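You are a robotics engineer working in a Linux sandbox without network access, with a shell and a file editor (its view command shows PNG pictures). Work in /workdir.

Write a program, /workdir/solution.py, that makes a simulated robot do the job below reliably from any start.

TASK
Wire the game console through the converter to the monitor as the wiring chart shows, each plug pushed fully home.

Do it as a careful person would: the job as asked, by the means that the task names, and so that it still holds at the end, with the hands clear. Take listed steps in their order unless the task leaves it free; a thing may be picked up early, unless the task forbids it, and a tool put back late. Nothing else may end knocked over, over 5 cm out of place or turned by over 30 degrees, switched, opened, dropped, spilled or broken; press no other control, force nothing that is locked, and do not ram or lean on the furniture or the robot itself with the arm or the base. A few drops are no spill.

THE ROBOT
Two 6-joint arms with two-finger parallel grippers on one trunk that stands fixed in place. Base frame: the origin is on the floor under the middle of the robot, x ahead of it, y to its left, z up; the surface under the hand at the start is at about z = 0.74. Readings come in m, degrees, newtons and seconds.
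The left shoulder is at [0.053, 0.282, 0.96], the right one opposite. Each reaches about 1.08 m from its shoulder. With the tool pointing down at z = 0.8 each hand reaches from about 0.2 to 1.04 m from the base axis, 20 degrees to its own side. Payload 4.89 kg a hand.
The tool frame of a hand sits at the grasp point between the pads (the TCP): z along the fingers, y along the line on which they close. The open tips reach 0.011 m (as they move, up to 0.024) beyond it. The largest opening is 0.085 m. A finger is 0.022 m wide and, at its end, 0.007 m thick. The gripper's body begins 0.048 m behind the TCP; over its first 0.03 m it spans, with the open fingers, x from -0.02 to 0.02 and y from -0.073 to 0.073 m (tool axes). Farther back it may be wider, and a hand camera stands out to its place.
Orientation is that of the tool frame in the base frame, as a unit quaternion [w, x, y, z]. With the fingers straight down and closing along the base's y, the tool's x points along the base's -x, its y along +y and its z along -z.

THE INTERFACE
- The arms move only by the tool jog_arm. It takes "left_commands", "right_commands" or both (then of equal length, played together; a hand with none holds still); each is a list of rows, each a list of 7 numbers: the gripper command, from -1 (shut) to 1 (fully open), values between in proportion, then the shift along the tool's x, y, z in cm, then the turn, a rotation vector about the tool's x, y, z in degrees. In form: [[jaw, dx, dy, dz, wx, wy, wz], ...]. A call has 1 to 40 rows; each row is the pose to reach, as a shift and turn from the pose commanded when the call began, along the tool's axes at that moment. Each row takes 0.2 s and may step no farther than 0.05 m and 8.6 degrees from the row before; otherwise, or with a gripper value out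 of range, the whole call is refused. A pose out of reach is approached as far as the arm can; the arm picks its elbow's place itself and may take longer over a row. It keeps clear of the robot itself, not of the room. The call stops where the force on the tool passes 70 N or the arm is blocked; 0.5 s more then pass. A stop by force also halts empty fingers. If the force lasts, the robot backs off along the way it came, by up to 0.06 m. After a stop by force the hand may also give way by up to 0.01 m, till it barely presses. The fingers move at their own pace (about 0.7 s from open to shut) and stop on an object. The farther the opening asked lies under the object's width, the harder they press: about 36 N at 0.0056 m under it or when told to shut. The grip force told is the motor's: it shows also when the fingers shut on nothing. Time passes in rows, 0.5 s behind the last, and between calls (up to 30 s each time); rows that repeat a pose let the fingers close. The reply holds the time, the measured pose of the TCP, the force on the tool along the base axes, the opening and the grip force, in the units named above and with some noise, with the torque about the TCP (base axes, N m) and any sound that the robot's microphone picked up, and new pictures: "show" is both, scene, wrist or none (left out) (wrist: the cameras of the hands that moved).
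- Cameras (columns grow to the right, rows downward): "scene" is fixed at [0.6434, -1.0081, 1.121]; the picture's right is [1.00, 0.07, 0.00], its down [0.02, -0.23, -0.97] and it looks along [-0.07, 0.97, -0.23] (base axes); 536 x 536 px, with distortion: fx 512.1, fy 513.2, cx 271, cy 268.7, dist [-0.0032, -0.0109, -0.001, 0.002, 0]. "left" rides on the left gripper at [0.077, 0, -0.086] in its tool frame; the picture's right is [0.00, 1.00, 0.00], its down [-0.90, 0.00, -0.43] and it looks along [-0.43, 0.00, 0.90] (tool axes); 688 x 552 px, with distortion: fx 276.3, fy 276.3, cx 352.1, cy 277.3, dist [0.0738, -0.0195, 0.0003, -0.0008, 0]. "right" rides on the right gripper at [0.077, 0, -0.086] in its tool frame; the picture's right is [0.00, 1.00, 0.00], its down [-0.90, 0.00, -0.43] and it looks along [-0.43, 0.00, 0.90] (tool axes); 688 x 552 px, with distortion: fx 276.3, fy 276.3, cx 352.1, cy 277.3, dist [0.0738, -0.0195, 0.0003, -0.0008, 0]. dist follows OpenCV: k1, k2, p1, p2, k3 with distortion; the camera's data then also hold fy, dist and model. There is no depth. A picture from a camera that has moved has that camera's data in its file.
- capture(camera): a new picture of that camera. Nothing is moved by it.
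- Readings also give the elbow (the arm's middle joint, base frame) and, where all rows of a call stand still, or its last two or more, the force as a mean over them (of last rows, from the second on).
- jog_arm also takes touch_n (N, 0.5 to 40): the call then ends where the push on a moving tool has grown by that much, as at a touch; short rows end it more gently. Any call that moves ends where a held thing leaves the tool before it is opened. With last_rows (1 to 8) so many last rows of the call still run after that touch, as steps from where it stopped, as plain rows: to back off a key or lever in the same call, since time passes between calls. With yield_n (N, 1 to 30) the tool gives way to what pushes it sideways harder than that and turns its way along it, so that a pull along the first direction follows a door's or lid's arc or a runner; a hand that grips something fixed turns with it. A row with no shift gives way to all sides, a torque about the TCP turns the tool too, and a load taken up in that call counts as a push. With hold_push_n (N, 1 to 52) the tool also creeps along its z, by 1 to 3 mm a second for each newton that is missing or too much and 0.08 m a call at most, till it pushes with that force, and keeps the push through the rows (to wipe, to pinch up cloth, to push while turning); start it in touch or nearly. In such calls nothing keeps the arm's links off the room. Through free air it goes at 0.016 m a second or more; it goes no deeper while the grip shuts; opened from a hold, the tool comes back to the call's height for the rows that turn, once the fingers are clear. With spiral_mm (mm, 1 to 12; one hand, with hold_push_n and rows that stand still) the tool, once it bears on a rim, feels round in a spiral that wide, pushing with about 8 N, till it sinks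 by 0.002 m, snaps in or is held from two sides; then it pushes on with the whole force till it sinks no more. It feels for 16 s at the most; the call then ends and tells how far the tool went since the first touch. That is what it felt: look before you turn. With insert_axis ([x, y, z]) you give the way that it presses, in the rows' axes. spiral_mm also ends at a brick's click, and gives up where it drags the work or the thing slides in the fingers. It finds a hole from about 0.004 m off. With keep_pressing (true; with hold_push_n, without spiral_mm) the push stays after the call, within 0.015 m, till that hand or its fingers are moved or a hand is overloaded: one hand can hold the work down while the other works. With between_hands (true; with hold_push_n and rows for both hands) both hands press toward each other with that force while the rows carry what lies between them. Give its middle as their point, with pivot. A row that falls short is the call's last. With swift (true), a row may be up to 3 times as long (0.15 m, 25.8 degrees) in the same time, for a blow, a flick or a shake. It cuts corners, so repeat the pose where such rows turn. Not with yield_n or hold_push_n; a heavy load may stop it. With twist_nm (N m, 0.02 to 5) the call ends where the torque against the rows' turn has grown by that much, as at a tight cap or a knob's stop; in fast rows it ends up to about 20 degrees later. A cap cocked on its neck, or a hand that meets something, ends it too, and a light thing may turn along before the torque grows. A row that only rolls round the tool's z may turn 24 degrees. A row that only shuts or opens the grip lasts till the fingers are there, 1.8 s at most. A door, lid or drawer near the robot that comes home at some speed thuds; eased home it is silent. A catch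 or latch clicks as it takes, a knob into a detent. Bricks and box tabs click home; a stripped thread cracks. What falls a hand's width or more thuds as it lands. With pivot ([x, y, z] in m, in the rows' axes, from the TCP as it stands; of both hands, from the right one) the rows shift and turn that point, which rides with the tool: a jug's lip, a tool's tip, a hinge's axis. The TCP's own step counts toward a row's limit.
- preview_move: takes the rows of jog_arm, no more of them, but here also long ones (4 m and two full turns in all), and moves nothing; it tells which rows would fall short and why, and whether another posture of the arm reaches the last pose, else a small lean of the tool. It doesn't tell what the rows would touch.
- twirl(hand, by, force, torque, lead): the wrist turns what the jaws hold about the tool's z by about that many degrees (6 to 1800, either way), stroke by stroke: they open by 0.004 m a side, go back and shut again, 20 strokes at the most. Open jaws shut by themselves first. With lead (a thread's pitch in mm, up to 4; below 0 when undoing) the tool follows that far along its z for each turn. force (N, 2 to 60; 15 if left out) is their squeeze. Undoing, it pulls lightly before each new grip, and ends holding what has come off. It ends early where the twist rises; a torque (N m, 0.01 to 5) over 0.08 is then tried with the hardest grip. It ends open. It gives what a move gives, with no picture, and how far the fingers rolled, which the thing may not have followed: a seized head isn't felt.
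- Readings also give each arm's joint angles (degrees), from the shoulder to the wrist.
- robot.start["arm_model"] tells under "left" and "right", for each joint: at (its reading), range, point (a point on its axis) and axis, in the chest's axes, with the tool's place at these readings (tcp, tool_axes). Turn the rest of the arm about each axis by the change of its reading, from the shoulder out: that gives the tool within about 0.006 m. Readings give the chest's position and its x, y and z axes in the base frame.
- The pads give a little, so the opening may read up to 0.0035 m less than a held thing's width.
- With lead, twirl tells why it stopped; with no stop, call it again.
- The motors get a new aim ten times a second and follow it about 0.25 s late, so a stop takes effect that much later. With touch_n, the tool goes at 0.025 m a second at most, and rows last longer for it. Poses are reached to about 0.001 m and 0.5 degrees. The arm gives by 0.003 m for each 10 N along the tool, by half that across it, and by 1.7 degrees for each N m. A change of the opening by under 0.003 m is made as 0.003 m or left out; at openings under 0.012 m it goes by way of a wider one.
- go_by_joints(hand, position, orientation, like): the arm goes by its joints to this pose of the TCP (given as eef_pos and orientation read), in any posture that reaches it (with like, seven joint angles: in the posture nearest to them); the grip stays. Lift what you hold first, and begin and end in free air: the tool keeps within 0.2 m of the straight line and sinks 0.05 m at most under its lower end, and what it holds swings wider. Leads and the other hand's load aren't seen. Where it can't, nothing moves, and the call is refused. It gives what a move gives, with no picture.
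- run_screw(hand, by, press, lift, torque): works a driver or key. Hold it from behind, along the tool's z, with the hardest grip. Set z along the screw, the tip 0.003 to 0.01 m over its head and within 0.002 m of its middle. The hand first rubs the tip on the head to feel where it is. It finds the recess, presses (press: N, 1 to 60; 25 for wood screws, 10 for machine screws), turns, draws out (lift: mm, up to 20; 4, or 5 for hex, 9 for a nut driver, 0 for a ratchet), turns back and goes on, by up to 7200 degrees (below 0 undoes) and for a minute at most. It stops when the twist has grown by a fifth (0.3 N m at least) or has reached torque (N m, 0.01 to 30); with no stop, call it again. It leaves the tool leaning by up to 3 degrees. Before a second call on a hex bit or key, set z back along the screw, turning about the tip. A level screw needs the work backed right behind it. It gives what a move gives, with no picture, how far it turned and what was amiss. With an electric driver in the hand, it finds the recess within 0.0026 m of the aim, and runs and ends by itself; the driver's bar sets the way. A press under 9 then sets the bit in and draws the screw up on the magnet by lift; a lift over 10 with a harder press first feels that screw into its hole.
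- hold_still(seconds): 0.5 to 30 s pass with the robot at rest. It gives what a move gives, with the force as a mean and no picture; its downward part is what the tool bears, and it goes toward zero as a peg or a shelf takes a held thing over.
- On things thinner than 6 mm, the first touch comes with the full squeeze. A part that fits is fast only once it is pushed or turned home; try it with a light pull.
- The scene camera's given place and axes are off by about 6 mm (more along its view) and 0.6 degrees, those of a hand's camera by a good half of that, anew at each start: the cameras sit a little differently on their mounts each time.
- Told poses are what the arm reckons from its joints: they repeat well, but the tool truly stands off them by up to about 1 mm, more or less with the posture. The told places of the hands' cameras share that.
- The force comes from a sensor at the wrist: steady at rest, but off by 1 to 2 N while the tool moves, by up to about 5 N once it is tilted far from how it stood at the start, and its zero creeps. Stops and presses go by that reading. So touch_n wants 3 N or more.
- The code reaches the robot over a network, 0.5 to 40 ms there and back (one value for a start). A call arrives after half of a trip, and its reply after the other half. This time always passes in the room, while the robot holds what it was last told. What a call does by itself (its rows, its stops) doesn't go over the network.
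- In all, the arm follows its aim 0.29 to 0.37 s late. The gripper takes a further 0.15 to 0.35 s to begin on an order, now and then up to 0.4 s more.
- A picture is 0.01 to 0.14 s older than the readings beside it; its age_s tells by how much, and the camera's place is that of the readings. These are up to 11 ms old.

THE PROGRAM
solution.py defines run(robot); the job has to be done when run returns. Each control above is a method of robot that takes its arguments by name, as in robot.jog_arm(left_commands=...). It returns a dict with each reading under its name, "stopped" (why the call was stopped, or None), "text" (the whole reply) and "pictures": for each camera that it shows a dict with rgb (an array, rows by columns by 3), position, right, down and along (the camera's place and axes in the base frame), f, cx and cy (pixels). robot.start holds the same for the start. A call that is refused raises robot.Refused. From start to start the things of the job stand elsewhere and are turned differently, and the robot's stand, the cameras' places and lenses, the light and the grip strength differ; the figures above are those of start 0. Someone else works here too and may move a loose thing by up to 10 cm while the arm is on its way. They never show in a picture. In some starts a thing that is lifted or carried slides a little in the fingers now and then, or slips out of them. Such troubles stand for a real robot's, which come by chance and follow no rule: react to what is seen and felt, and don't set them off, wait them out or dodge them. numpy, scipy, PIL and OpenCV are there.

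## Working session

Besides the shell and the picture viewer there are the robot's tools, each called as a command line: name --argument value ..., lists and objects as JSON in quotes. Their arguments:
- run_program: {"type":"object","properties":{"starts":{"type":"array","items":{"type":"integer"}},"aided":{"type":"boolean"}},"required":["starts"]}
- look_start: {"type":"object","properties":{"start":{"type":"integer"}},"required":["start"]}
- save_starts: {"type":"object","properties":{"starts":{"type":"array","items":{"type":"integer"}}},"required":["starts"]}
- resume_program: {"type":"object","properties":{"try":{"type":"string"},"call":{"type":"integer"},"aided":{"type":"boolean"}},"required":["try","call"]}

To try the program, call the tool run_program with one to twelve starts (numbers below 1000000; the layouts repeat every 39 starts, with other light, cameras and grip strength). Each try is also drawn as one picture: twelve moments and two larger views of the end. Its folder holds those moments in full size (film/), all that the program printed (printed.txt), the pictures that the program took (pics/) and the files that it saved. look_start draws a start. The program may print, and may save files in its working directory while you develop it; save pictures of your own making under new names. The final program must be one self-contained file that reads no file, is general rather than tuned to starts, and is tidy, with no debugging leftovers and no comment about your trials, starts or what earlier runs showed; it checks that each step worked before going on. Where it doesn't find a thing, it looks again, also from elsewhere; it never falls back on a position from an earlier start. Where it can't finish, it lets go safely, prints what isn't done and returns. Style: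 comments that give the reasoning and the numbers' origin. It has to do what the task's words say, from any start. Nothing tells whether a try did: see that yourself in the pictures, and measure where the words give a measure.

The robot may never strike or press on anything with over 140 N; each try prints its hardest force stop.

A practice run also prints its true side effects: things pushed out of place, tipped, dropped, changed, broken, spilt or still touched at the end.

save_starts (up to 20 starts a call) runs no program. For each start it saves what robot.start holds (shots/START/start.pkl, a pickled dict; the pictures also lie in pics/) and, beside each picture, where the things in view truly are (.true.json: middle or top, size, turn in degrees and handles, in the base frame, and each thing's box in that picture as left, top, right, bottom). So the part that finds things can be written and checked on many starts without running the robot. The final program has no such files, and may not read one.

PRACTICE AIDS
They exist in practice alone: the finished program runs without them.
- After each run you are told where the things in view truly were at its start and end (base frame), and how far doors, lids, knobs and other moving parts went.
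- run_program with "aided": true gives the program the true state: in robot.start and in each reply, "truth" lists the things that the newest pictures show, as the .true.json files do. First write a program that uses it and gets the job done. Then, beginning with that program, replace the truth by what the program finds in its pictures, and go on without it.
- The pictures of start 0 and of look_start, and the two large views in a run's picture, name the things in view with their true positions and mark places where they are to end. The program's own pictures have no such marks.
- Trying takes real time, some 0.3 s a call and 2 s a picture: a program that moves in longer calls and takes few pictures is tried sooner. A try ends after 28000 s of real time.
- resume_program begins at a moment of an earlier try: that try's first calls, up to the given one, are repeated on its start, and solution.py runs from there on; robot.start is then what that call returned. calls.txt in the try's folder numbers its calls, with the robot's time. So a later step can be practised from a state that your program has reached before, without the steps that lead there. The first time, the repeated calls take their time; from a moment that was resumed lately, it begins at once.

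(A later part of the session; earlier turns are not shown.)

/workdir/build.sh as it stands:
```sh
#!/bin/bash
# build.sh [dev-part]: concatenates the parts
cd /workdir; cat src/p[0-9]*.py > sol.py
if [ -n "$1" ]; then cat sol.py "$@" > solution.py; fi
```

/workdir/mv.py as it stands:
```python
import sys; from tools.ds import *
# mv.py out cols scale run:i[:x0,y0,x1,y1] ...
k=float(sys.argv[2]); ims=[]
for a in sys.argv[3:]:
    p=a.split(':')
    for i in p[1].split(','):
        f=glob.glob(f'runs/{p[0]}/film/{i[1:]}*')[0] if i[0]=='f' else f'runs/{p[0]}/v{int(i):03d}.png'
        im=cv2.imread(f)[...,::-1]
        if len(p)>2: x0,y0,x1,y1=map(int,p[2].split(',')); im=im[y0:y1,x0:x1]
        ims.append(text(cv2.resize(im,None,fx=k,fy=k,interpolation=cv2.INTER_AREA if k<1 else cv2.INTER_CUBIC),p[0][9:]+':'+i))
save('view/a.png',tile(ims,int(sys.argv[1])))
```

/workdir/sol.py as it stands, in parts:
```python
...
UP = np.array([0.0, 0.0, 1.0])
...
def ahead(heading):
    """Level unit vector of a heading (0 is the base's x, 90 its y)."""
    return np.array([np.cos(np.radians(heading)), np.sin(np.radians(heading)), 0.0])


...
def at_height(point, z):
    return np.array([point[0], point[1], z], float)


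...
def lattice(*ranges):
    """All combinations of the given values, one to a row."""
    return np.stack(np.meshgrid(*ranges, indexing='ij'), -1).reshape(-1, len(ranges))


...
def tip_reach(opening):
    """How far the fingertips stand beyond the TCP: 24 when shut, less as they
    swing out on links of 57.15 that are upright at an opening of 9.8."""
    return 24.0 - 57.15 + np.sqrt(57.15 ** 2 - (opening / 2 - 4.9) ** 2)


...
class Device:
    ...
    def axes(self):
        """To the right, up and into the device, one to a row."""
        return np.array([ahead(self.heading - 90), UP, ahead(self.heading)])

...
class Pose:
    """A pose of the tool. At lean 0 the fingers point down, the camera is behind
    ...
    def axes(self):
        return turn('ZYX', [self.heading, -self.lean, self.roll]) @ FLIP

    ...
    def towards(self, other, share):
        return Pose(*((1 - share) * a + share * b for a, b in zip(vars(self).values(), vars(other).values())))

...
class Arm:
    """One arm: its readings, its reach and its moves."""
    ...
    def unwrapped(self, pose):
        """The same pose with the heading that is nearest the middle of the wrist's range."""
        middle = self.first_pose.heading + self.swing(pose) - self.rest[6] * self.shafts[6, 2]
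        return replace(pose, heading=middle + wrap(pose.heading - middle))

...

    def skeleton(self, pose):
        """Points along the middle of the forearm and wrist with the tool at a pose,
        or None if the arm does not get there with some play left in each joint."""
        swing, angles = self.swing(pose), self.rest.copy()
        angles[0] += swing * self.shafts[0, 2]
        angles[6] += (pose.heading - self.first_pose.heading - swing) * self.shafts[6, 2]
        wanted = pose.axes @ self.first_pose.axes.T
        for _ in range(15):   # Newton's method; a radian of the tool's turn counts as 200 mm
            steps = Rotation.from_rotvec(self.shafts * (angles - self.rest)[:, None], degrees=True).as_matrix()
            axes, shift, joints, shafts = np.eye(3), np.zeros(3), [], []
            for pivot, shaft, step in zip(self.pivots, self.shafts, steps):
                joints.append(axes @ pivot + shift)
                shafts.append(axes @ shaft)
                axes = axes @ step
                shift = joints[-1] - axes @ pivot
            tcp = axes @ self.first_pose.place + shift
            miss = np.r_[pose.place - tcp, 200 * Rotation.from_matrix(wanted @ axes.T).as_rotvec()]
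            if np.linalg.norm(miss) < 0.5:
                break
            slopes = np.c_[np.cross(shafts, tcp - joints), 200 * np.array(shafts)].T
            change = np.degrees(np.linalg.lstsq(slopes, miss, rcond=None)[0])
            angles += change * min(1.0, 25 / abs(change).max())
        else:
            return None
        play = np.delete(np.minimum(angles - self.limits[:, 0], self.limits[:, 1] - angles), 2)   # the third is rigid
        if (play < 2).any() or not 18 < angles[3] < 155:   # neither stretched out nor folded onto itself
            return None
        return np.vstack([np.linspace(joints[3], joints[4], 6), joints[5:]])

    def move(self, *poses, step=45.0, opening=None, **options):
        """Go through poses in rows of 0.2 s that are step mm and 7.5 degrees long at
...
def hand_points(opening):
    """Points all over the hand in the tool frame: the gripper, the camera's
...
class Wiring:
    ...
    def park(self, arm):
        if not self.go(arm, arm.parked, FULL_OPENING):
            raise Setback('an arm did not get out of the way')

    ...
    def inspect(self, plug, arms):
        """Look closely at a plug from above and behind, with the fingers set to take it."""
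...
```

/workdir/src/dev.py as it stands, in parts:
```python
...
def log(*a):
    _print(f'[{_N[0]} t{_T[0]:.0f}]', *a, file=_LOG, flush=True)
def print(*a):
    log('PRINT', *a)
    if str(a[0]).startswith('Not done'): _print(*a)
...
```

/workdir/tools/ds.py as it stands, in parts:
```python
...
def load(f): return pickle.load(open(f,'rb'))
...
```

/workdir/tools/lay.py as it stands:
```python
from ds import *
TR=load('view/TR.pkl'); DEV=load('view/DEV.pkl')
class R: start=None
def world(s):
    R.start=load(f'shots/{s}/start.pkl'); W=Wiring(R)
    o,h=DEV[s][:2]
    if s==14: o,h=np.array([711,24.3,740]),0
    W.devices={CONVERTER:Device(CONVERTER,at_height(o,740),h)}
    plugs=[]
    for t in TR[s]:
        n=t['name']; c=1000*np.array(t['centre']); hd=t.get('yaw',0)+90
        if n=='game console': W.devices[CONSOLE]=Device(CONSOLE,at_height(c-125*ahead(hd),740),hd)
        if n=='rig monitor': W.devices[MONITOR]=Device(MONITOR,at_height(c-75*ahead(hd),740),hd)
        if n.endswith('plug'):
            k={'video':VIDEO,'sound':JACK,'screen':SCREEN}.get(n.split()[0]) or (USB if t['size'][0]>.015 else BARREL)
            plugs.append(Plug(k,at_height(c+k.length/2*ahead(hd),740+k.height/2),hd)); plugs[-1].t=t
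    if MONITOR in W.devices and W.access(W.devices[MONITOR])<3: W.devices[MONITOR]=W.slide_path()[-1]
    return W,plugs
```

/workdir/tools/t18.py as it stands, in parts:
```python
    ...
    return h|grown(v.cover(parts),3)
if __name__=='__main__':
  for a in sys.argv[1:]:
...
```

View /workdir/view/a.png

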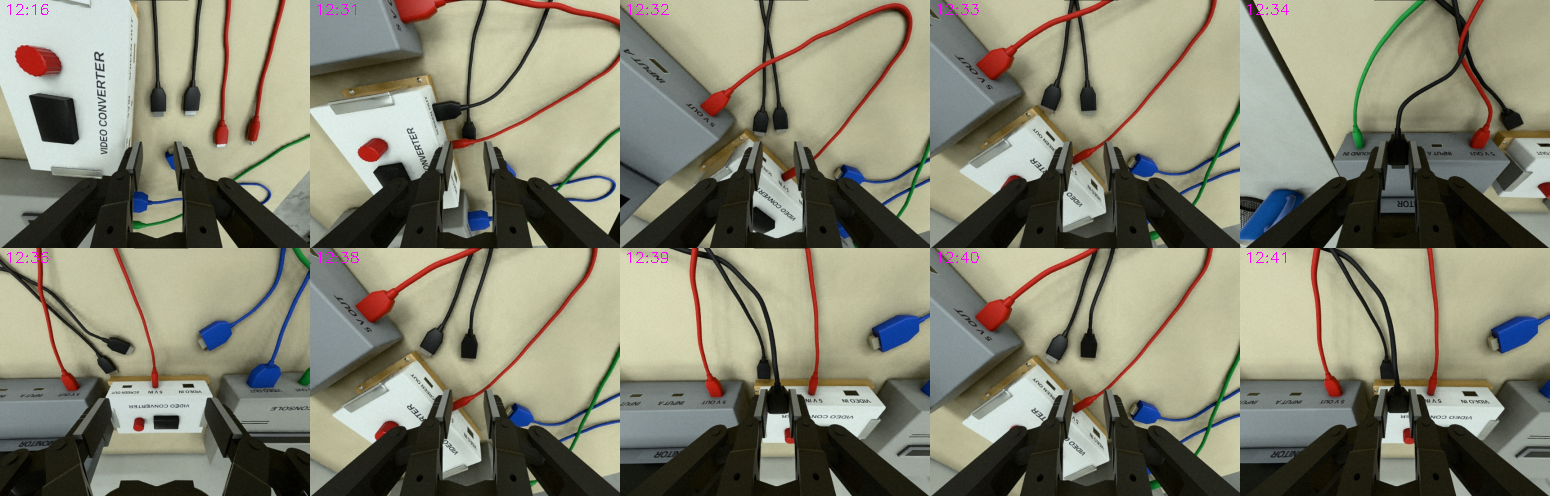

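```bash
cd /workdir && for s in 14 11 34 30; do grep -B14 "slipped" runs/021_start$s/log.txt | grep -E "offset|VIEW.*aim_at|pick  ->|'touch_n': 25" | sed -E "s/ t[0-9]+\]/]/; s/ +/ /g; s/the force on.*/TOUCH/; s/.*(H\(.*)/\1/; s/jog.*P\[.*\] h/h/" | tr '\n' ' ' | cut -c1-900; echo; done; for s in 14 20 7 22 36 11 35 12 34 30; do echo -n "$s: "; grep -A1 "VIEW.*aim_at" runs/021_start$s/log.txt | grep offset | sed -E 's/.*\((\S+) (\S+) .*/\2/' | tr '\n' ' '; echo; done
```

```text
H(screen l0 [-15.5, 0.0, 21.7])) [197] VIEW 31 aim_at [197] offset -> (0.61 -8.21 -0.04) [237] h113.3 l0.3 F [-0.3, -0.5, 2.2] w 16.9 TOUCH H(flat power l0 [-15.0, -0.0, 21.3])) [240] VIEW 37 aim_at [240] offset -> (0.47 6.00 -0.26) 

[11] h-53.9 l-0.1 F [-1.1, 0.0, 1.5] w 11.7 TOUCH H(sound l0 [-15.5, -0.0, 21.1])) [14] VIEW 3 aim_at [14] offset -> (0.44 7.27 -0.39) 

[115] h135.0 l0.1 F [1.0, -0.4, 2.6] w 16.8 TOUCH H(flat power l0 [-15.1, -0.0, 22.6])) 

[39] h-30.6 l-0.1 F [0.6, -0.4, 0.1] w 11.6 TOUCH H(sound l0 [-14.9, -0.0, 19.8])) [42] VIEW 8 aim_at [42] offset -> (0.45 -16.99 1.86) [52] h-26.1 l0.2 F [1.7, -0.1, 0.9] w 11.6 TOUCH H(sound l0 [-14.7, 0.0, 21.9])) [55] VIEW 10 aim_at [55] offset -> (0.49 -15.02 1.02) [65] h-21.0 l0.2 F [0.7, 0.3, 0.3] w 11.6 TOUCH H(sound l0 [-15.1, -0.0, 21.7])) [68] VIEW 12 aim_at [68] offset -> (0.48 -15.18 1.05) [158] h116.2 l0.0 F [-0.6, -0.1, 2.1] w 20.8 TOUCH H(screen l0 [-15.4, -0.0, 20.8])) [161] VIEW 30 aim_at [161] offset -> (0.49 4.32 -0.13) [171] h96.9 l-0.0 F [0.3, -0.6, 3.8] w 20.8 TOUCH H(screen l0 [-15.3, -0.0, 18.8])) [174] VIEW 32 aim_at [174] offset -> (0.49 2.62 -0.12) [184] h88.9 l-0.1 F [1.0, -0.1, 4.0] w 20.8 TOUCH H(screen l0 [-14.9, 0.0, 18.8])) [187] VIEW 34 aim_at [187] offset -> (0.54 -4.11 -0.20) [212] h117.0 l-0.1 F [-1.0, -0.9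, 1.3] w 16.8 TOUCH H(flat power l0 [-15.2, 

14: -0.74 -0.43 -1.46 0.12 -0.49 -8.21 6.00 0.46 -0.57 -0.62 0.12 
20: -0.90 -0.22 -0.20 -0.75 0.57 1.31 0.09 -0.82 
7: 0.12 -0.66 -0.20 -0.40 1.73 0.03 -0.43 0.11 
22: -0.31 -0.54 0.40 -0.01 -0.88 -1.01 0.43 -1.35 -0.76 -0.51 
36: 0.05 -0.65 -0.19 -1.12 0.20 -0.89 -0.14 2.00 
11: 7.27 -0.36 -0.68 -0.42 -0.41 -0.79 -0.16 -1.30 -0.91 
35: -0.21 0.62 -0.99 -0.48 0.19 -0.06 0.03 -0.33 
12: 0.21 1.53 0.54 0.43 0.04 0.32 -0.19 0.26 -0.79 0.24 0.02 0.10 4.29 1.36 1.06 1.49 -0.44 0.81 3.61 
34: -1.52 0.11 0.04 -0.14 0.48 -0.83 
30: -16.99 -15.02 -15.18 0.35 -0.51 4.32 2.62 -4.11 -0.01 0.69 -2.12 
```

```bash
cd /workdir && python mv.py 7 1.0 021_start14:31,37:240,190,460,400 021_start11:3:240,190,460,400 021_start30:8,10,12,30,32,34:240,190,460,400 021_start12:34,39,41:240,190,460,400 021_start11:7:240,190,460,400 021_start36:23:240,190,460,400; cp view/a.png view/b.png; python mv.py 7 1.0 021_start14:30,36:240,130,460,340 021_start11:2:240,130,460,340 021_start30:7,9,11,29,31,33:240,130,460,340 021_start12:33,38,40:240,130,460,340 021_start11:6:240,130,460,340 021_start36:22:240,130,460,340; python -c "
import cv2,numpy as np
a=cv2.imread('view/a.png');b=cv2.imread('view/b.png');h=210
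cv2.imwrite('view/a.png',np.vstack([a[:h],b[:h],a[h:],b[h:]]))"
```

```text
(no output)
```

View /workdir/view/a.png

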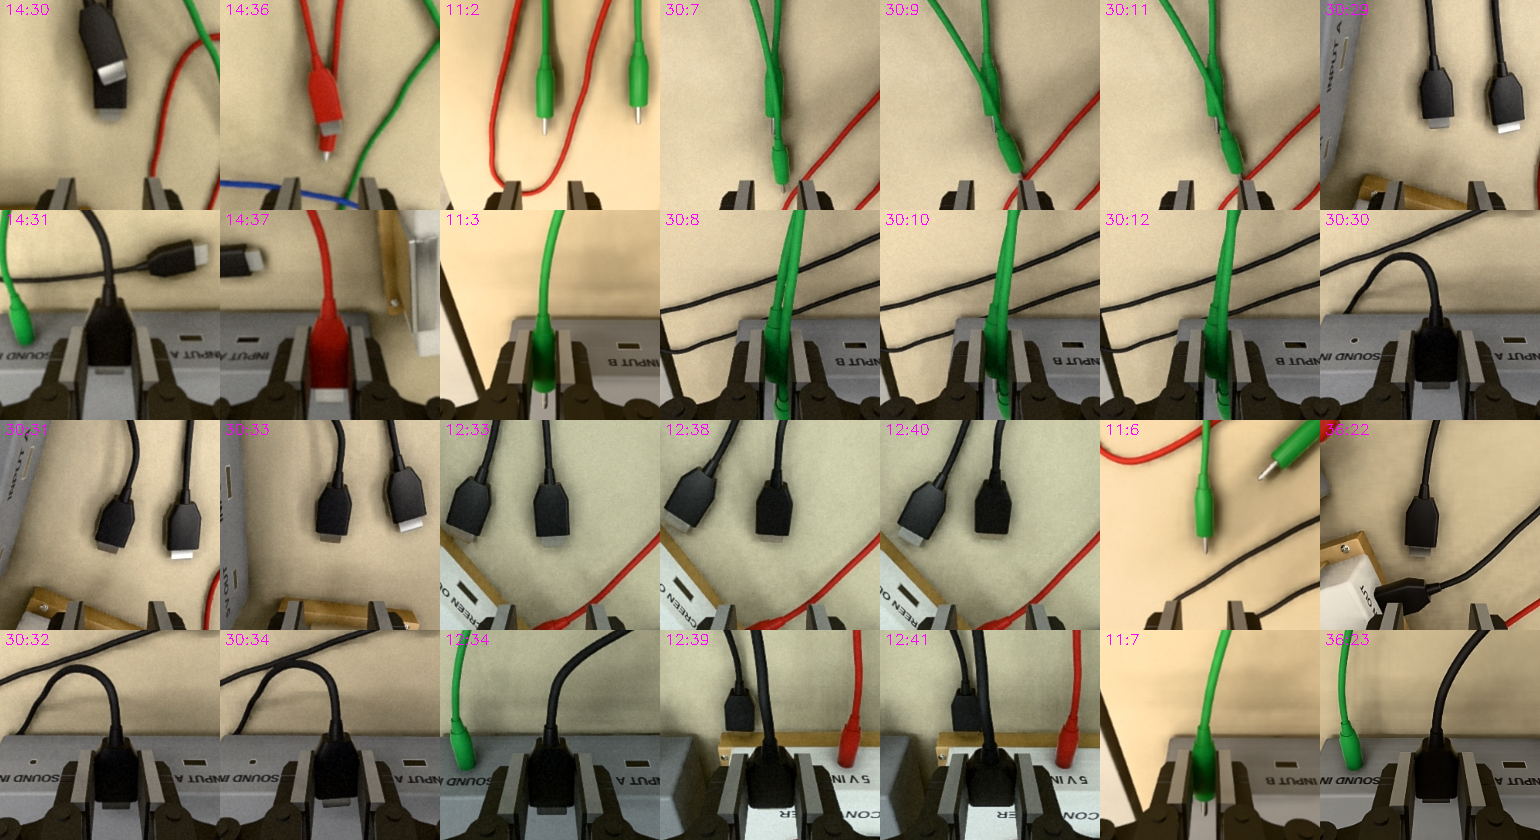

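```bash
cd /workdir && cat > tools/t27.py <<'E'
from ds import *
for name,w in (('sleeve',6.5),('cord',4)):
  for roll in (0,8,15):
    row=[]
    for lean,skew in ((0,0),(15,30),(30,30),(40,30),(30,45),(40,45),(30,60),(45,60)):
        op=w+0.2*skew+7; best=99
        for sl,sk,sr in itertools.product((1,-1),repeat=3):
            pose=Pose(UP,sk*skew,sl*lean,sr*roll); ends=lattice([-11,11],[-op/2-7.5,op/2+7.5],[0])@pose.axes.T
            tips=0.2*sl*lean*ahead(sk*skew)+UP*(-ends[:,2].min()); P=tips-tip_reach(op)*pose.axes[:,2]+hand_points(round(op))@pose.axes.T
            best=min(best,P[P[:,2]<64][:,1].max())
        row.append(f'{lean}/{skew}:{best:.0f}')
    print(name,roll,*row)
E
python tools/t27.py; ./lg 021_start36 67 69 200; python mv.py 3 0.6 021_start36:11 021_start14:22,23,25,27,28
```

```text
sleeve 0 0/0:41 15/30:39 30/30:33 40/30:30 30/45:25 40/45:25 30/60:24 45/60:25
sleeve 8 0/0:33 15/30:31 30/30:25 40/30:23 30/45:23 40/45:23 30/60:22 45/60:23
sleeve 15 0/0:25 15/30:22 30/30:22 40/30:21 30/45:22 40/45:22 30/60:21 45/60:21
cord 0 0/0:39 15/30:38 30/30:32 40/30:28 30/45:24 40/45:24 30/60:23 45/60:24
cord 8 0/0:31 15/30:30 30/30:24 40/30:21 30/45:22 40/45:23 30/60:22 45/60:22
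cord 15 0/0:23 15/30:20 30/30:20 40/30:20 30/45:21 40/45:22 30/60:20 45/60:21
[67] r 4 P[685,-57,853.3] h44.6 l1.0 F [-0,0,-0.2] w 43.5 
[67] next_port -> monitor INPUT B
[68] r 17 P[746,-145,832.9] h153.9 l0.0 F [0,0,0.4] w 30.9 
[69] VIEW 11 inspect
[69] note_plugs -> (<screen [760,-152.9] h155 s0.91> <screen [741,-192.3] h154 s0.87>)
[69] clutter <screen [760,-152.9] h155 s0.91> 0
[69] plan_fetch -> None
[69] PRINT monitor INPUT B: the hand cannot get at its plug
[69] next_port -> monitor INPUT B
```

View /workdir/view/a.png

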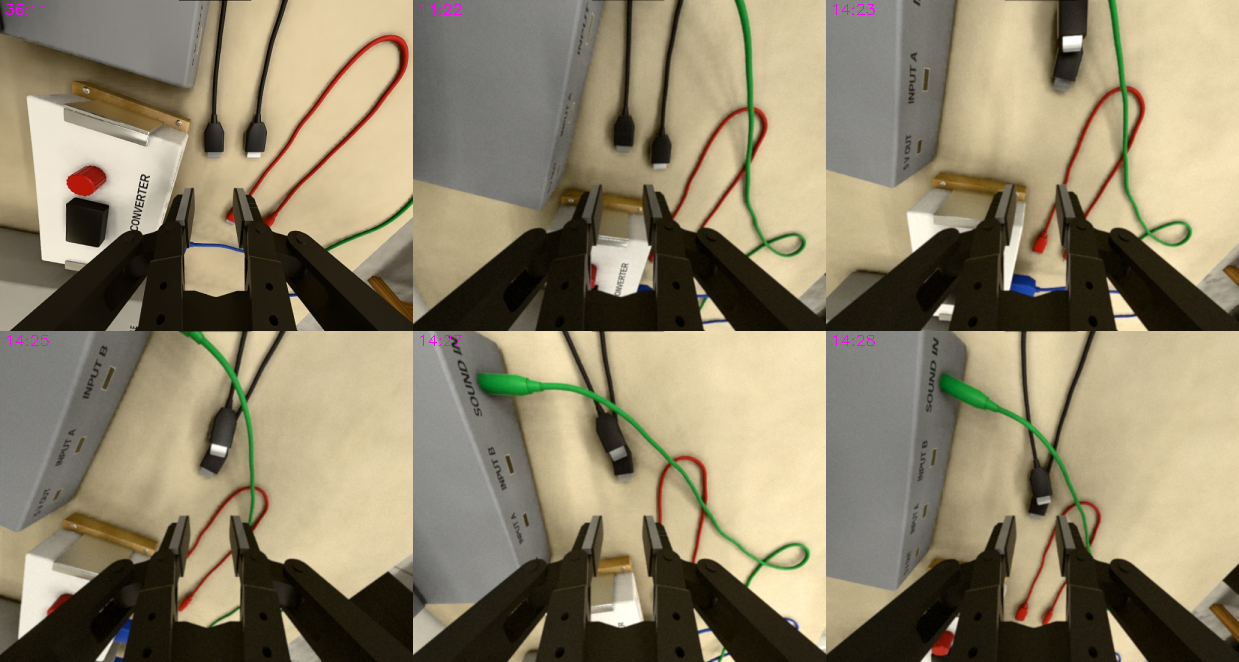

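```bash
cd /workdir && cat > tools/t28.py <<'E'
import re,glob,sys,numpy as np
PL=r'<([a-z ]+) \[(\S+), (\S+)\] h(\S+) s(\S+)>'
def pl(m): return m[0],np.array([float(m[1]),float(m[2])]),float(m[3])
for f in sorted(glob.glob(sys.argv[1]+'/log.txt')):
    L=[l for l in open(f)]; s=f.split('start')[1].split('/')[0]
    for i,l in enumerate(L):
        if 'plan_fetch  -> (' not in l: continue
        k,p,h=pl(re.findall(PL,L[i-1])[0]); c=L[i-1].split()[-1]; R=np.array([[np.cos(np.radians(h)),np.sin(np.radians(h))],[-np.sin(np.radians(h)),np.cos(np.radians(h))]])
        _,g,gh=pl(re.findall(PL,l)[0]); m=re.search(r'P\[(\S+), (\S+), \S+\] h(\S+) l(\S+) (\S+)',l); at=R@(np.array([float(m[1]),float(m[2])])-p)
        def sib(line,me):
            o=[pl(x) for x in re.findall(PL,line) if x[0].split()[-1]==k.split()[-1]]; o=[x for x in o if np.linalg.norm(x[1]-me)>3]
            return '%d,%d'%tuple(R@(o[0][1]-p)) if o else '-'
        nxt=next((j for j in range(i+1,len(L)) if ' clutter ' in L[j] or 'PRINT' in L[j]),None)
        w=[x for x in L[i:nxt] if re.search(r'jog . 1 ',x)]; w=re.search(r' w (\S+)',w[0]).group(1) if w else '?'
        res='FAIL'
        if nxt and 'clutter' in L[nxt]:
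            _,q,qh=pl(re.findall(PL,L[nxt])[0]); res='%d,%d'%tuple(R@(q-p))+f' {(qh-h+180)%360-180:.0f}d c{L[nxt].split()[-1]} sib {sib(L[nxt-1],q)}'
        print(f'{s}:{l.split()[0][1:]} {k[:4]} c{c} sib {sib(L[i-2],p)} at {at[0]:.0f} l{float(m[4]):.0f} w{w} goal %d,%d'%tuple(R@(g-p)),'->',res)
E
python tools/t28.py 'runs/021*'
```

```text
11:22 soun c38 sib 25,41 at -15 l0 w11.7 goal 70,0 -> 69,-1 0d c0 sib 25,41
11:108 flat c107 sib -42,25 at -42 l0 w10.5 goal -32,-12 -> -34,-18 -12d c0 sib -42,25
12:286 scre c0 sib - at -48 l30 w2.9 goal -73,0 -> -68,2 -25d c158 sib -80,-27
12:295 scre c158 sib 1,-31 at -42 l0 w7.2 goal 3,19 -> 4,19 3d c0 sib 0,-35
14:62 soun c86 sib 15,46 at 12 l0 w3.1 goal -3,-19 -> -6,-13 7d c0 sib 7,49
14:103 vide c147 sib 0,-65 at 12 l0 w16.9 goal 15,12 -> 15,12 0d c2 sib 0,-65
14:127 vide c241 sib - at -49 l0 w7.3 goal -6,-34 -> -4,-33 0d c1 sib -
14:151 scre c0 sib 16,41 at -9 l-30 w20.8 goal -72,61 -> -44,60 -8d c42 sib -72,60
14:171 scre c42 sib -27,-4 at -15 l0 w20.8 goal 18,6 -> 19,6 3d c31 sib -10,6
14:182 scre c31 sib -30,1 at -15 l0 w21.3 goal 18,-6 -> 20,-3 19d c12 sib -10,-7
14:203 flat c0 sib 0,44 at -48 l30 w2.9 goal -4,-3 -> 2,6 -6d c0 sib 0,46
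14:214 flat c0 sib -6,39 at -42 l0 w7.3 goal -49,0 -> -37,6 22d c0 sib -9,39
14:223 flat c0 sib 38,20 at -12 l15 w17.2 goal 34,60 -> 41,60 13d c6 sib -
14:246 flat c20 sib - at -15 l0 w17.2 goal 3,-19 -> -2,-17 -6d c226 sib -8,-2
14:255 flat c226 sib -7,14 at 12 l0 w12.0 goal -46,-17 -> -45,-18 0d c0 sib -9,15
14:313 scre c0 sib - at -42 l0 w7.3 goal -32,-11 -> -32,-14 -8d c0 sib -
20:43 vide c136 sib - at 12 l0 w16.8 goal 10,17 -> 10,16 0d c4 sib -
20:69 soun c74 sib - at -42 l0 w7.1 goal -9,-17 -> -13,1 12d c0 sib -
20:93 scre c0 sib 0,43 at -43 l0 w7.1 goal -35,0 -> -32,1 7d c0 sib 0,43
20:117 flat c165 sib -4,16 at -43 l0 w7.1 goal -10,-17 -> -9,-17 -1d c0 sib -3,16
20:141 roun c80 sib - at -42 l0 w7.1 goal -15,-12 -> -14,-11 2d c0 sib -
22:7 soun c153 sib -6,52 at 12 l0 w3.2 goal -47,82 -> -8,59 11d c110 sib -34,68
22:16 soun c110 sib -23,13 at 12 l0 w3.2 goal 32,-11 -> 30,-13 -3d c0 sib -24,13
22:42 soun c47 sib - at -42 l0 w7.0 goal -6,34 -> -5,36 5d c0 sib -
22:66 vide c542 sib 0,64 at -49 l0 w7.0 goal -46,-17 -> -46,-17 0d c2 sib 0,64
22:182 flat c107 sib -66,21 at -43 l0 w7.0 goal -10,17 -> -9,17 0d c0 sib -69,26
22:244 scre c636 sib - at -42 l0 w7.0 goal -49,0 -> -47,-3 -8d c0 sib -
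30:13 soun c3 sib 4,45 at -9 l-30 w11.6 goal 47,82 -> -6,37 29d c44 sib 37,81
30:24 soun c44 sib 59,17 at -36 l-30 w6.0 goal 35,60 -> 36,64 13d c0 sib 85,82
30:74 soun c19 sib -44,-2 at -15 l0 w12.0 goal -18,6 -> -21,9 4d c39 sib -109,5
30:83 soun c39 sib -88,2 at -15 l0 w? goal -10,17 -> FAIL
30:97 vide c24 sib 0,-64 at -72 l15 w3.2 goal -64,-9 -> -62,-9 28d c3 sib -1,-62
30:130 vide c11 sib - at -49 l0 w7.2 goal -15,-12 -> -14,-12 1d c0 sib -
34:10 soun c0 sib 0,44 at -15 l0 w? goal -32,11 -> FAIL
34:14 vide c6 sib 0,-64 at -89 l0 w3.2 goal -47,-17 -> -46,-13 4d c6 sib 0,-64
34:45 vide c0 sib - at -49 l0 w7.3 goal -18,-6 -> -18,-7 2d c0 sib -
34:69 scre c3 sib 9,46 at 12 l0 w14.0 goal -16,93 -> -5,35 5d c204 sib 6,56
34:78 scre c204 sib 13,20 at -15 l0 w? goal -12,68 -> FAIL
34:83 flat c160 sib -14,43 at -80 l15 w2.7 goal -1,89 -> 1,73 18d c153 sib -16,85
34:93 flat c153 sib -14,16 at -63 l0 w3.2 goal 24,43 -> 14,35 8d c130 sib -4,49
34:102 flat c130 sib -16,16 at 9 l15 w12.0 goal -10,-17 -> -10,-17 0d c0 sib -17,16
34:121 scre c193 sib 11,20 at -102 l0 w3.2 goal 12,68 -> -1,13 -36d c300 sib 13,41
34:132 scre c300 sib -3,31 at -62 l0 w3.2 goal -46,-17 -> -46,-12 11d c237 sib -53,17
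34:141 scre c237 sib 0,30 at 12 l0 w14.0 goal -10,-17 -> -8,-17 2d c0 sib -1,29
34:212 soun c0 sib 1,43 at -15 l0 w? goal -35,0 -> FAIL
34:215 soun c0 sib -1,44 at -15 l0 w? goal -15,12 -> FAIL
35:22 soun c135 sib 112,220 at 12 l0 w3.1 goal -3,-19 -> -3,-20 -8d c0 sib -
35:46 vide c442 sib 7,-73 at -49 l0 w7.0 goal -26,-22 -> -25,-22 -3d c0 sib 8,-73
36:122 scre c0 sib - at -62 l0 w2.4 goal -26,22 -> -20,12 -5d c0 sib -
7:24 vide c28 sib 0,-65 at -15 l0 w34.0 goal 20,0 -> 20,0 0d c20 sib 0,-65
7:33 vide c20 sib -20,-65 at -15 l0 w34.0 goal 19,0 -> 19,0 0d c13 sib -20,-64
7:42 vide c13 sib -40,-65 at -15 l0 w34.0 goal 19,0 -> 19,0 0d c17 sib -40,-65
7:95 scre c0 sib 0,44 at -43 l0 w7.6 goal -35,0 -> -32,0 6d c0 sib 0,45
7:134 scre c0 sib - at -42 l0 w7.2 goal -18,6 -> -17,11 17d c0 sib -
```

```bash
cd /workdir && ./lg 021_start14 9 24 130 | grep -v "VIEW\|note_pl\|refit\|search" | head -24; echo; ./lg 021_start34 1 12 150 | grep -v "VIEW\|note_pl\|refit\|search"; echo; ./lg 021_start30 86 96 130 | grep -v "VIEW\|note_pl\|refit\|search"; grep -E "^ *(15|8|11|95)\b" runs/021_start34/calls.txt | cut -c1-200 | head -3
```

```text
[9] slide_path -> (<monitor [826,-74.0] h-18.9 s0.91 v0.70> <monitor [784,-196.1] h-15.9 s0.91 v0.70>)
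[10] r 12 P[324,-538,1140.0] h-24.4 l-0.0 F [0,0,0.7] w 85.3 
[11] l 20 P[928,41,853.7] h-115.3 l17.8 F [0,0,0.1] w 70.5 
[12] l 8 T8 P[928,41,784.2] h-115.4 l17.9 F [-0,0,0.1] w 70.5 
[13] l 31 T38 P[896,-54,785.9] h-113.3 l17.5 F [0,-0,-0.6] w 70.7 TOUCH
[14] l 4 P[903,-38,866.5] h-113.4 l17.5 F [-0,0,-0.5] w 70.7 
[15] l 21 P[327,540,1140.4] h23.7 l-0.2 F [0,-0,-0.4] w 85.3 SHORT
[15] PRINT Setback: an arm did not get out of the way
[15] slide_path -> (<monitor [797,-159.2] h-18.9 s0.91 v0.70> <monitor [784,-196.1] h-15.9 s0.91 v0.70>)
[16] l 2 P[325,537,1139.7] h24.1 l-0.0 F [1,-0,-0.1] w 85.3 
[17] r 19 P[897,-44,853.0] h-119.0 l17.9 F [-0,0,1.7] w 69.9 
[18] r 8 T8 P[896,-44,782.7] h-119.0 l17.9 F [-0,0,1.8] w 69.9 
[19] r 13 T38 P[890,-63,785.2] h-118.8 l17.9 F [-0,3,3.2] w 69.9 TOUCH
[20] r 4 P[897,-48,863.5] h-118.9 l17.9 F [-0,0,1.3] w 70.5 
[21] r 16 P[670,-124,938.4] h-15.7 l20.4 F [0,0,1.0] w 85.3 
[22] slide_path -> (<monitor [789,-174.9] h-16.3 s0.96 v1.00> <monitor [783,-197.9] h-13.3 s0.96 v1.00>)
[23] r 14 P[322,-536,1140.0] h-24.3 l0.3 F [0,0,0.1] w 85.3 SHORT
[23] PRINT Setback: an arm did not get out of the way
[23] slide_path -> (<monitor [789,-174.9] h-16.3 s0.96 v1.00> <monitor [783,-197.9] h-13.3 s0.96 v1.00>)
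[24] r 2 P[324,-538,1139.8] h-24.2 l-0.4 F [-0,0,0.0] w 85.3 

[1] l 14 P[349,423,1139.9] h0.9 l-0.0 F [-0,-0,0.1] w 85.3 
[2] r 7 P[436,-319,1010.0] h20.1 l24.8 F [0,1,0.2] w 85.3 
[4] r 10 P[328,-672,1009.7] h0.1 l25.1 F [-0,1,0.1] w 85.3 
[6] r 8 P[358,-376,1010.4] h-0.1 l9.9 F [-0,0,0.0] w 85.3 
[7] next_port -> monitor SOUND IN
[8] r 13 P[257,-373,899.9] h-85.2 l0.3 F [-0,-0,-0.1] w 21.5 SHORT
[8] PRINT monitor SOUND IN: the hand did not arrive
[8] next_port -> monitor SOUND IN
[9] r 2 P[254,-374,897.3] h-86.8 l-0.2 F [-0,0,-0.3] w 21.5 
[10] clutter <sound [254,-354.6] h-87 s0.86> 0
[10] plan_fetch -> (left P[253,-339,767.8] h-87.0 l0.0 11.30 [10,33,0.0] <sound [264,-321.1] h-87 s0.86>)
[11] r 10 P[238,-453,960.8] h-80.5 l-0.0 F [-0,0,-0.2] w 84.8 SHORT
[11] PRINT monitor SOUND IN: an arm did not get out of the way
[11] next_port -> monitor SOUND IN
[12] r 4 P[247,-414,930.5] h-83.8 l-0.2 F [-0,-0,-0.5] w 21.3 SHORT
[12] PRINT monitor SOUND IN: the hand did not arrive
[12] next_port -> console VIDEO OUT

[86] r 3 P[380,-492,830.5] h0.1 l0.2 F [1,-0,-0.2] w 21.6 
[86] PRINT console SOUND OUT: the fingers did not get down round the lead
[86] next_port -> console SOUND OUT
[87] r 7 P[358,-377,1009.6] h0.3 l9.8 F [0,-0,-0.4] w 85.2 
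[89] r 6 P[400,-567,950.2] h0.4 l9.8 F [0,-0,0.6] w 85.2 
[91] r 9 P[399,-207,950.0] h0.3 l10.2 F [1,-0,-0.1] w 85.2 
[93] r 9 P[280,-516,940.2] h20.0 l10.1 F [0,0,1.0] w 85.2 
[95] r 7 P[280,-510,939.8] h19.2 l10.1 F [0,-0,0.1] w 85.2 SHORT
[95] PRINT console SOUND OUT: the hand did not arrive
[95] next_port -> console VIDEO OUT
[96] r 17 P[478,-208,830.6] h-91.9 l0.0 F [-0,-0,0.3] w 44.4 
8 27.8 s jog_arm
11 33.5 s jog_arm
15 42.4 s jog_arm
```

```bash
cd /workdir && cat > tools/t29.py <<'E'
from lay import *
import inspect,textwrap
src=textwrap.dedent(inspect.getsource(Arm.skeleton)); src=src[:src.index('    play =')]+'    return angles,joints\n'; exec(src.replace('def skeleton','def ik'))
if __name__=='__main__':
  for s,P in ((34,[(257,-373,900,-85,0),(254,-374,897,-87,0),(238,-453,961,-80,0),(247,-414,930,-84,0),(253,-340,768,-87,0)]),(30,[(280,-510,940,19,10),(280,-516,940,20,10)])):
    W,_=world(s); a=W.arms[0]
    print(a.base.round(),a.limits.round().tolist(),a.parked.place.round())
    for p in P:
        an,j=ik(a,a.unwrapped(Pose(np.array(p[:3],float),*p[3:]))); print(p,an.round(),np.round(j[1:]).astype(int).tolist())
E
python tools/t29.py; sed -n 1,3p runs/021_start34/calls.txt; ls runs/021_start34 | head
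```

```text
[  60. -420.  960.] [[-170.0, 170.0], [-95.0, 112.0], [0.0, 0.0], [2.0, 164.0], [-66.0, 273.0], [-170.0, 170.0], [-175.0, 175.0]] [ 196. -676. 1140.]
(257, -373, 900, -85, 0) [-28. -51.   0. 154. 103.  90.  57.] [[125, -298, 960], [125, -298, 960], [-228, -258, 1227], [109, -438, 1142], [169, -326, 1142], [257, -373, 1042]]
(254, -374, 897, -87, 0) [-29. -52.  -0. 154. 102.  90.  58.] [[127, -299, 960], [127, -299, 960], [-230, -252, 1221], [105, -437, 1139], [167, -326, 1139], [254, -374, 1039]]
(238, -453, 961, -80, 0) [-58. -60.  -0. 146.  85.  90.  22.] [[177, -347, 960], [177, -347, 960], [-128, -103, 1172], [78, -435, 1203], [186, -368, 1203], [238, -453, 1103]]
(247, -414, 930, -84, 0) [-44. -58.  -0. 150.  92.  90.  40.] [[156, -320, 960], [156, -320, 960], [-195, -165, 1185], [87, -436, 1172], [175, -345, 1172], [247, -414, 1072]]
(253, -340, 768, -87, 0) [-17. -10.  -0. 170. 160.  90.  70.] [[101, -288, 960], [101, -288, 960], [-7, -392, 1379], [120, -431, 1010], [158, -310, 1010], [253, -340, 910]]
[  60. -420.  960.] [[-170.0, 170.0], [-95.0, 112.0], [0.0, 0.0], [2.0, 164.0], [-66.0, 273.0], [-170.0, 170.0], [-175.0, 175.0]] [ 161. -692. 1140.]
(280, -510, 940, 19, 10) [-70. -51.   0. 148.  97.  80. -89.] [[190, -373, 960], [190, -373, 960], [-45, -108, 1228], [87, -473, 1178], [206, -430, 1178], [257, -518, 1080]]
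(280, -516, 940, 20, 10) [-71. -50.  -0. 148.  98.  80. -91.] [[191, -375, 960], [191, -375, 960], [-40, -111, 1235], [88, -478, 1178], [208, -436, 1178], [257, -525, 1080]]
1 3.5 s jog_arm
2 5.6 s jog_arm
3 6.6 s jog_arm
calls.txt
film
film.png
log.txt
pics
printed.txt
solution.py
v000.png
v001.png
v002.png
```

```bash
cd /workdir && cat > src/x5.py <<'E'


def run(robot):
    J = Wiring(robot); J.park(J.arms[1]); arm = J.arms[0]; out = []
    arm.move(Pose(arm.base + [420, 0, 0], 0.0))
    for b, z, h, lean in itertools.product((-55, -25, 5, 35), (767, 830, 900, 1010, 1140), (-90, 0, 90, 160), (-20, 0, 20)):
        poses = [arm.unwrapped(Pose(at_height(arm.base + r * ahead(b), z), b + h, lean)) for r in range(380, 170, -10)]
        poses = [arm.aim.towards(poses[0], s) for s in (.25, .5, .75)] + poses
        axes = arm.aim.axes
        rows = [[1, *((p.place - arm.aim.place) @ axes / 10).tolist(), *Rotation.from_matrix(axes.T @ p.axes).as_rotvec(degrees=True).tolist()] for p in poses]
        try: t = robot.preview_move(right_commands=rows)['text']
        except Exception as e: t = 'ERR ' + str(e)
        out.append((b, z, h, lean, t))
    _pk.dump(out, open('prev.pkl', 'wb'))
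E
./build.sh src/dev.py src/x5.py
```

```text
(no output)
```

run_program --starts '[34]'

```text
start 34: the program ran to its end; ended at 8 s after 242 calls; force stops 0; side effects: none; picture: runs/022_start34/film.png
truly, at the start (base frame, m): video lead middle [0.408, -0.073, 0.742]; video lead plug middle [0.41, -0.213, 0.747], turned -166.0 degrees; video lead plug middle [0.472, -0.198, 0.747], turned -166.0 degrees; sound lead middle [0.262, -0.119, 0.74]; sound lead plug middle [0.253, -0.342, 0.746], turned -177.0 degrees; sound lead plug middle [0.298, -0.34, 0.746], turned -177.0 degrees; power lead middle [0.473, -0.452, 0.742]; power lead plug middle [0.416, -0.348, 0.746], turned 9.0 degrees; power lead plug middle [0.454, -0.321, 0.745], turned 19.0 degrees; screen lead middle [0.462, -0.562, 0.743]; screen lead plug middle [0.412, -0.425, 0.745], turned 12.0 degrees; screen lead plug middle [0.461, -0.424, 0.745], turned 13.0 degrees; rig monitor middle [0.607, -0.611, 0.852], turned -92.0 degrees; game console middle [0.635, -0.16, 0.774], turned -90.0 degrees; light switch rocker middle [0.834, -0.25, 1.193], turned to 7.0 degrees (shut -7.0, open 7.0)
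truly, at the end (base frame, m): video lead middle [0.408, -0.073, 0.742]; video lead plug middle [0.41, -0.213, 0.747], turned -166.0 degrees; video lead plug middle [0.472, -0.198, 0.747], turned -166.0 degrees; sound lead middle [0.262, -0.119, 0.74]; sound lead plug middle [0.253, -0.342, 0.746], turned -177.0 degrees; sound lead plug middle [0.298, -0.34, 0.746], turned -177.0 degrees; power lead middle [0.473, -0.452, 0.742]; power lead plug middle [0.416, -0.348, 0.746], turned 9.0 degrees; power lead plug middle [0.454, -0.321, 0.745], turned 19.0 degrees; screen lead middle [0.462, -0.562, 0.743]; screen lead plug middle [0.412, -0.425, 0.745], turned 12.0 degrees; screen lead plug middle [0.461, -0.424, 0.745], turned 13.0 degrees; rig monitor middle [0.607, -0.611, 0.852], turned -92.0 degrees; game console middle [0.635, -0.16, 0.774], turned -90.0 degrees
truly, parts that move: light switch rocker turns from -7 (shut) to 7 (open) degrees: 7 at the start, 7 to 7 on the way, 7 at the end
```

```bash
cd /workdir && python - <<'E'
import pickle
o=pickle.load(open('runs/022_start34/prev.pkl','rb'))
for i in (0,1,2,30,75,100,150,200): print(o[i][:4],o[i][4][:420])
E
```

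```text
(-55, 767, -90, -20) right hand would fall short: row 17, 18, 19, 20, 21, 22, 23, 24 (row 17: the arm would meet the robot's body; short by 0.009 m and 0.0 degrees; no clear posture reaches the last pose from here)
(-55, 767, -90, 0) right hand would fall short: row 15, 16, 17, 18, 19, 20, 21, 22, 23, 24 (row 15: the arm would meet the robot's body; short by 0.004 m and 0.0 degrees; no clear posture reaches the last pose from here)
(-55, 767, -90, 20) right hand would fall short: row 16, 17, 18, 19, 20, 21, 22, 23, 24 (row 16: the arm would meet the robot's body; short by 0.007 m and 0.0 degrees; no clear posture reaches the last pose from here)
(-55, 900, 90, -20) every row is in reach
(-25, 830, 0, -20) every row is in reach
(-25, 1010, 0, 0) right hand would fall short: row 22, 23, 24 (row 22: the arm would meet the robot's body; short by 0.004 m and 0.0 degrees; no clear posture reaches the last pose from here; it does with the tool turned by [-14.0, 6.0, 0.0] degrees about the base axes)
(5, 900, 90, -20) every row is in reach
(35, 830, 90, 20) right hand would fall short: row 22, 23, 24 (row 22: the arm would meet the robot's body; short by 0.01 m and 0.0 degrees; no clear posture reaches the last pose from here; it does with the tool turned by [-14.0, 2.0, 4.0] degrees about the base axes)
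```

```bash
cd /workdir && cat > tools/t30.py <<'E'
from t29 import *
import re
W,_=world(34); a=W.arms[0]; o=load('runs/022_start34/prev.pkl'); tab={}
for b,z,h,lean,t in o:
    m=re.search(r'\(row (\d+): ([^;]*)',t); r=None
    if m and int(m[1])>3: r=380-10*(int(m[1])-4)
    elif m: continue
    try: an,j=ik(a,a.unwrapped(Pose(at_height(a.base+(r or 180)*ahead(b),z),b+h,lean)))
    except TypeError: continue
    ok=a.skeleton(a.unwrapped(Pose(at_height(a.base+(r or 180)*ahead(b),z),b+h,lean))) is not None
    tab.setdefault((z,b),[]).append(f'{r}/{an[1]:.0f}/{an[3]:.0f}'+('*' if ok else '') if r else '-')
for k in sorted(tab): print(k,*tab[k])
E
python tools/t30.py
```

```text
(767, -55) 250/-2/160 270/3/160 260/12/161 180/-3/160 270/3/160 360/21/160 260/12/161 270/3/160 250/-2/160
(767, -25) 250/-2/160 270/3/160 260/12/161 180/-3/160 270/3/160 360/21/160 260/12/161 270/3/160 250/-2/160 380/23/155 380/15/143 380/19/129
(767, 5) 250/-2/160 270/3/160 260/12/161 180/-3/160 270/3/160 360/21/160 260/12/161 270/3/160 250/-2/160 380/23/155 380/15/143 380/19/129
(767, 35) 250/-2/160 270/3/160 260/12/161 180/-3/160 270/3/160 360/21/160 260/12/161 270/3/160 250/-2/160 380/23/155 380/15/143 380/19/129
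(830, -55) 200/-37/160 240/-26/159 240/-15/160 - 240/-26/159 340/-6/161 240/-15/160 240/-26/159 200/-37/160
(830, -25) 200/-37/160 240/-26/159 240/-15/160 - 240/-26/159 340/-6/161 240/-15/160 240/-26/159 200/-37/160 380/4/154 380/3/140 380/10/127
(830, 5) 200/-37/160 240/-26/159 240/-15/160 - 240/-26/159 340/-6/161 240/-15/160 240/-26/159 200/-37/160 380/4/154 380/3/140 380/10/127
(830, 35) 200/-37/160 240/-26/159 240/-15/160 - 240/-26/159 340/-6/161 240/-15/160 240/-26/159 200/-37/160 380/4/154 380/3/140 380/10/127
(900, -55) 210/-43/150* 180/-61/154* - - 180/-61/155* 290/-43/159 - 180/-61/155* 210/-43/150*
(900, -25) 210/-43/150* 190/-56/154* - - 190/-56/154* 280/-48/159 - 190/-56/154* 210/-43/150* 380/-13/149 380/-7/135 380/3/122
(900, 5) 210/-43/150* 180/-61/154* - - 180/-61/155* 280/-48/159 - 180/-61/155* 210/-43/150* 380/-13/149 380/-7/135 380/3/122
(900, 35) 210/-43/150* 180/-61/154* - - 180/-61/155* 280/-48/159 - 180/-61/155* 210/-43/150* 380/-13/149 380/-7/135 380/3/122
(1010, -55) 200/-48/135* - - - - - - 200/-48/135*
(1010, -25) 200/-48/135* 200/-53/138* - - 200/-54/138* 280/-54/144* - 200/-54/138* 200/-48/135* 380/-26/137 380/-16/124 380/-4/111
(1010, 5) 200/-48/135* - - - - 230/-73/142* - - 200/-48/135* 380/-26/137 380/-16/124 380/-4/111
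(1010, 35) 200/-48/135* - - - - - - 200/-48/135* 380/-26/137 380/-16/124 380/-4/111
(1140, -55) - - - - - - - -
(1140, -25) - - - - - - - - 380/-30/119 380/-19/106 380/-6/94
(1140, 5) - - - - - 230/-62/122* - - - 380/-30/119 380/-19/106 380/-6/94
(1140, 35) - - - - - - - - 380/-30/119 380/-19/106 380/-6/94
```

```bash
cd /workdir && ./lg 021_start14 39 54 120 | grep -v "VIEW\|note_pl\|search"; ./lg 021_start14 73 81 120 | grep -v "VIEW\|note_pl\|search"; ./lg 021_start36 134 166 120 | grep -v "VIEW\|note_pl\|search\|refit" | grep -A3 -B3 "push\|see_to"; python mv.py 4 1.5 021_start14:7,9:240,130,460,340  021_start14:8,12:240,190,460,400
```

```text
[39] r 10 T25 P[538,57,767.5] h-61.8 l0.1 F [0,0,2.4] w 11.7 TOUCH
[39] pick -> (<sound [543,44.8] h-62 s0.87> H(sound l0 [-14,-0,21.9]))
[40] r 3 T7 P[537,57,824.3] h-61.8 l0.1 F [0,0,-0.4] w 11.7 
[41] r 11 T7 P[716,-262,841.1] h-13.4 l12.0 F [0,0,1.0] w 11.7 
[42] offset -> (0.50 -0.74 0.52)
[42] refit <monitor [785,-192.3] h-13.2 s0.97 v1.00> -> True <monitor [785,-191.5] h-13.2 s0.97 v0.78>
[42] aim_at -> P[752,-270,796.2] h-13.2 l0.0
[43] r 4 P[732,-266,796.3] h-13.3 l-0.0 F [0,0,0.1] w 11.7 
[44] r 9 P[742,-268,795.4] h-13.3 l-0.3 F [-2,0,0.2] w 11.7 
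[44] enter -> P[752,-270,796.2] h-13.2 l0.0
[45] r 13 T25 P[755,-272,795.4] h-13.2 l-0.1 F [-15,-4,1.4] w 11.7 
[45] push -> False
[46] r 2 P[754,-272,795.3] h-13.2 l0.2 F [-4,-2,-0.8] w 11.7 
[47] r 2 P[754,-272,795.3] h-13.2 l0.4 F [-1,-4,-1.0] w 11.7 
[48] r 2 P[763,-276,795.2] h-12.6 l-0.3 F [-16,-6,1.8] w 11.7 
[48] jab -> False
[49] r 2 P[763,-276,795.2] h-12.7 l0.1 F [-6,-5,0.3] w 11.7 
[50] r 2 P[763,-275,795.1] h-12.7 l0.5 F [-5,-6,4.8] w 11.7 
[51] r 2 P[772,-278,794.8] h-12.4 l0.1 F [-19,-9,6.1] w 12.0 
[51] jab -> False
[52] r 2 P[771,-278,794.8] h-12.4 l0.6 F [-5,-7,4.3] w 12.0 
[53] r 10 P[740,-268,794.1] h-13.2 l1.2 F [0,-0,0.4] w 12.0 
[54] r 2 T10 P[740,-267,824.8] h-13.2 l1.2 F [0,0,0.1] w 12.0 
[73] r 5 T7 P[528,49,767.3] h-19.1 l-0.0 F [0,-0,0.9] w 20.8 
[74] r 1 P[528,49,767.3] h-19.1 l-0.0 F [0,-0,0.9] w 12.0 
[75] r 10 T25 P[528,50,765.2] h-19.1 l0.1 F [0,-0,2.9] w 12.0 TOUCH
[75] pick -> (<sound [542,44.9] h-19 s0.88> H(sound l0 [-14,0,19.6]))
[76] r 3 T7 P[528,49,825.2] h-19.1 l0.2 F [0,-0,0.3] w 12.0 
[77] r 12 T7 P[717,-262,837.6] h-13.2 l11.9 F [-0,0,0.7] w 12.0 
[78] offset -> (0.48 -0.43 -0.31)
[78] refit <monitor [785,-191.5] h-13.2 s0.97 v0.78> -> True <monitor [795,-193.5] h-11.4 s0.97 v0.77>
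[78] aim_at -> P[764,-272,793.9] h-11.4 l0.0
[79] r 5 P[744,-269,793.2] h-11.6 l-0.1 F [-0,-0,0.8] w 12.0 
[80] r 9 P[754,-271,793.3] h-11.6 l-0.2 F [-4,-0,1.1] w 12.0 
[80] enter -> P[764,-272,793.9] h-11.4 l0.0
[81] r 13 T25 P[766,-274,793.0] h-11.5 l-0.4 F [-18,-4,4.8] w 12.0 {'heard': 'snap'} 
[81] push -> True
[140] r 9 P[916,-274,796.7] h49.4 l9.8 F [-5,0,0.8] w 21.3 
[140] enter -> P[919,-269,796.8] h49.6 l10.0
[141] r 9 T25 P[922,-268,796.2] h49.4 l10.2 F [-17,1,2.2] w 21.3 {'heard': 'snap'} 
[141] push -> True
[142] r 2 P[921,-268,796.0] h49.5 l10.8 F [-4,-0,-0.5] w 21.3 
[143] r 1 P[921,-268,796.1] h49.5 l10.7 F [-0,-0,-0.2] w 30.9 
[144] r 4 P[920,-269,856.6] h49.5 l11.1 F [-0,-0,-0.2] w 30.9 
--
[152] r 6 T6 P[684,-59,793.0] h44.9 l-0.2 F [-0,0,0.4] w 54.3 
[153] r 1 P[684,-59,793.1] h44.9 l-0.2 F [-0,0,0.7] w 33.9 
[154] r 8 T25 P[684,-59,793.3] h44.8 l-0.8 F [-1,0,1.1] w 33.9 TOUCH
[154] push -> False
[155] r 1 P[684,-59,793.3] h44.8 l-0.7 F [0,0,0.6] w 44.1 
[156] r 4 P[682,-61,853.4] h44.8 l-0.8 F [-0,0,0.5] w 44.1 
[156] see_to ( converter VIDEO IN 1.59) -> None
[156] check -> False
[157] r 5 P[521,8,869.5] h46.7 l10.2 F [-0,-0,-0.1] w 85.2 
[158] offset -> (0.94 0.80 0.13)
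```

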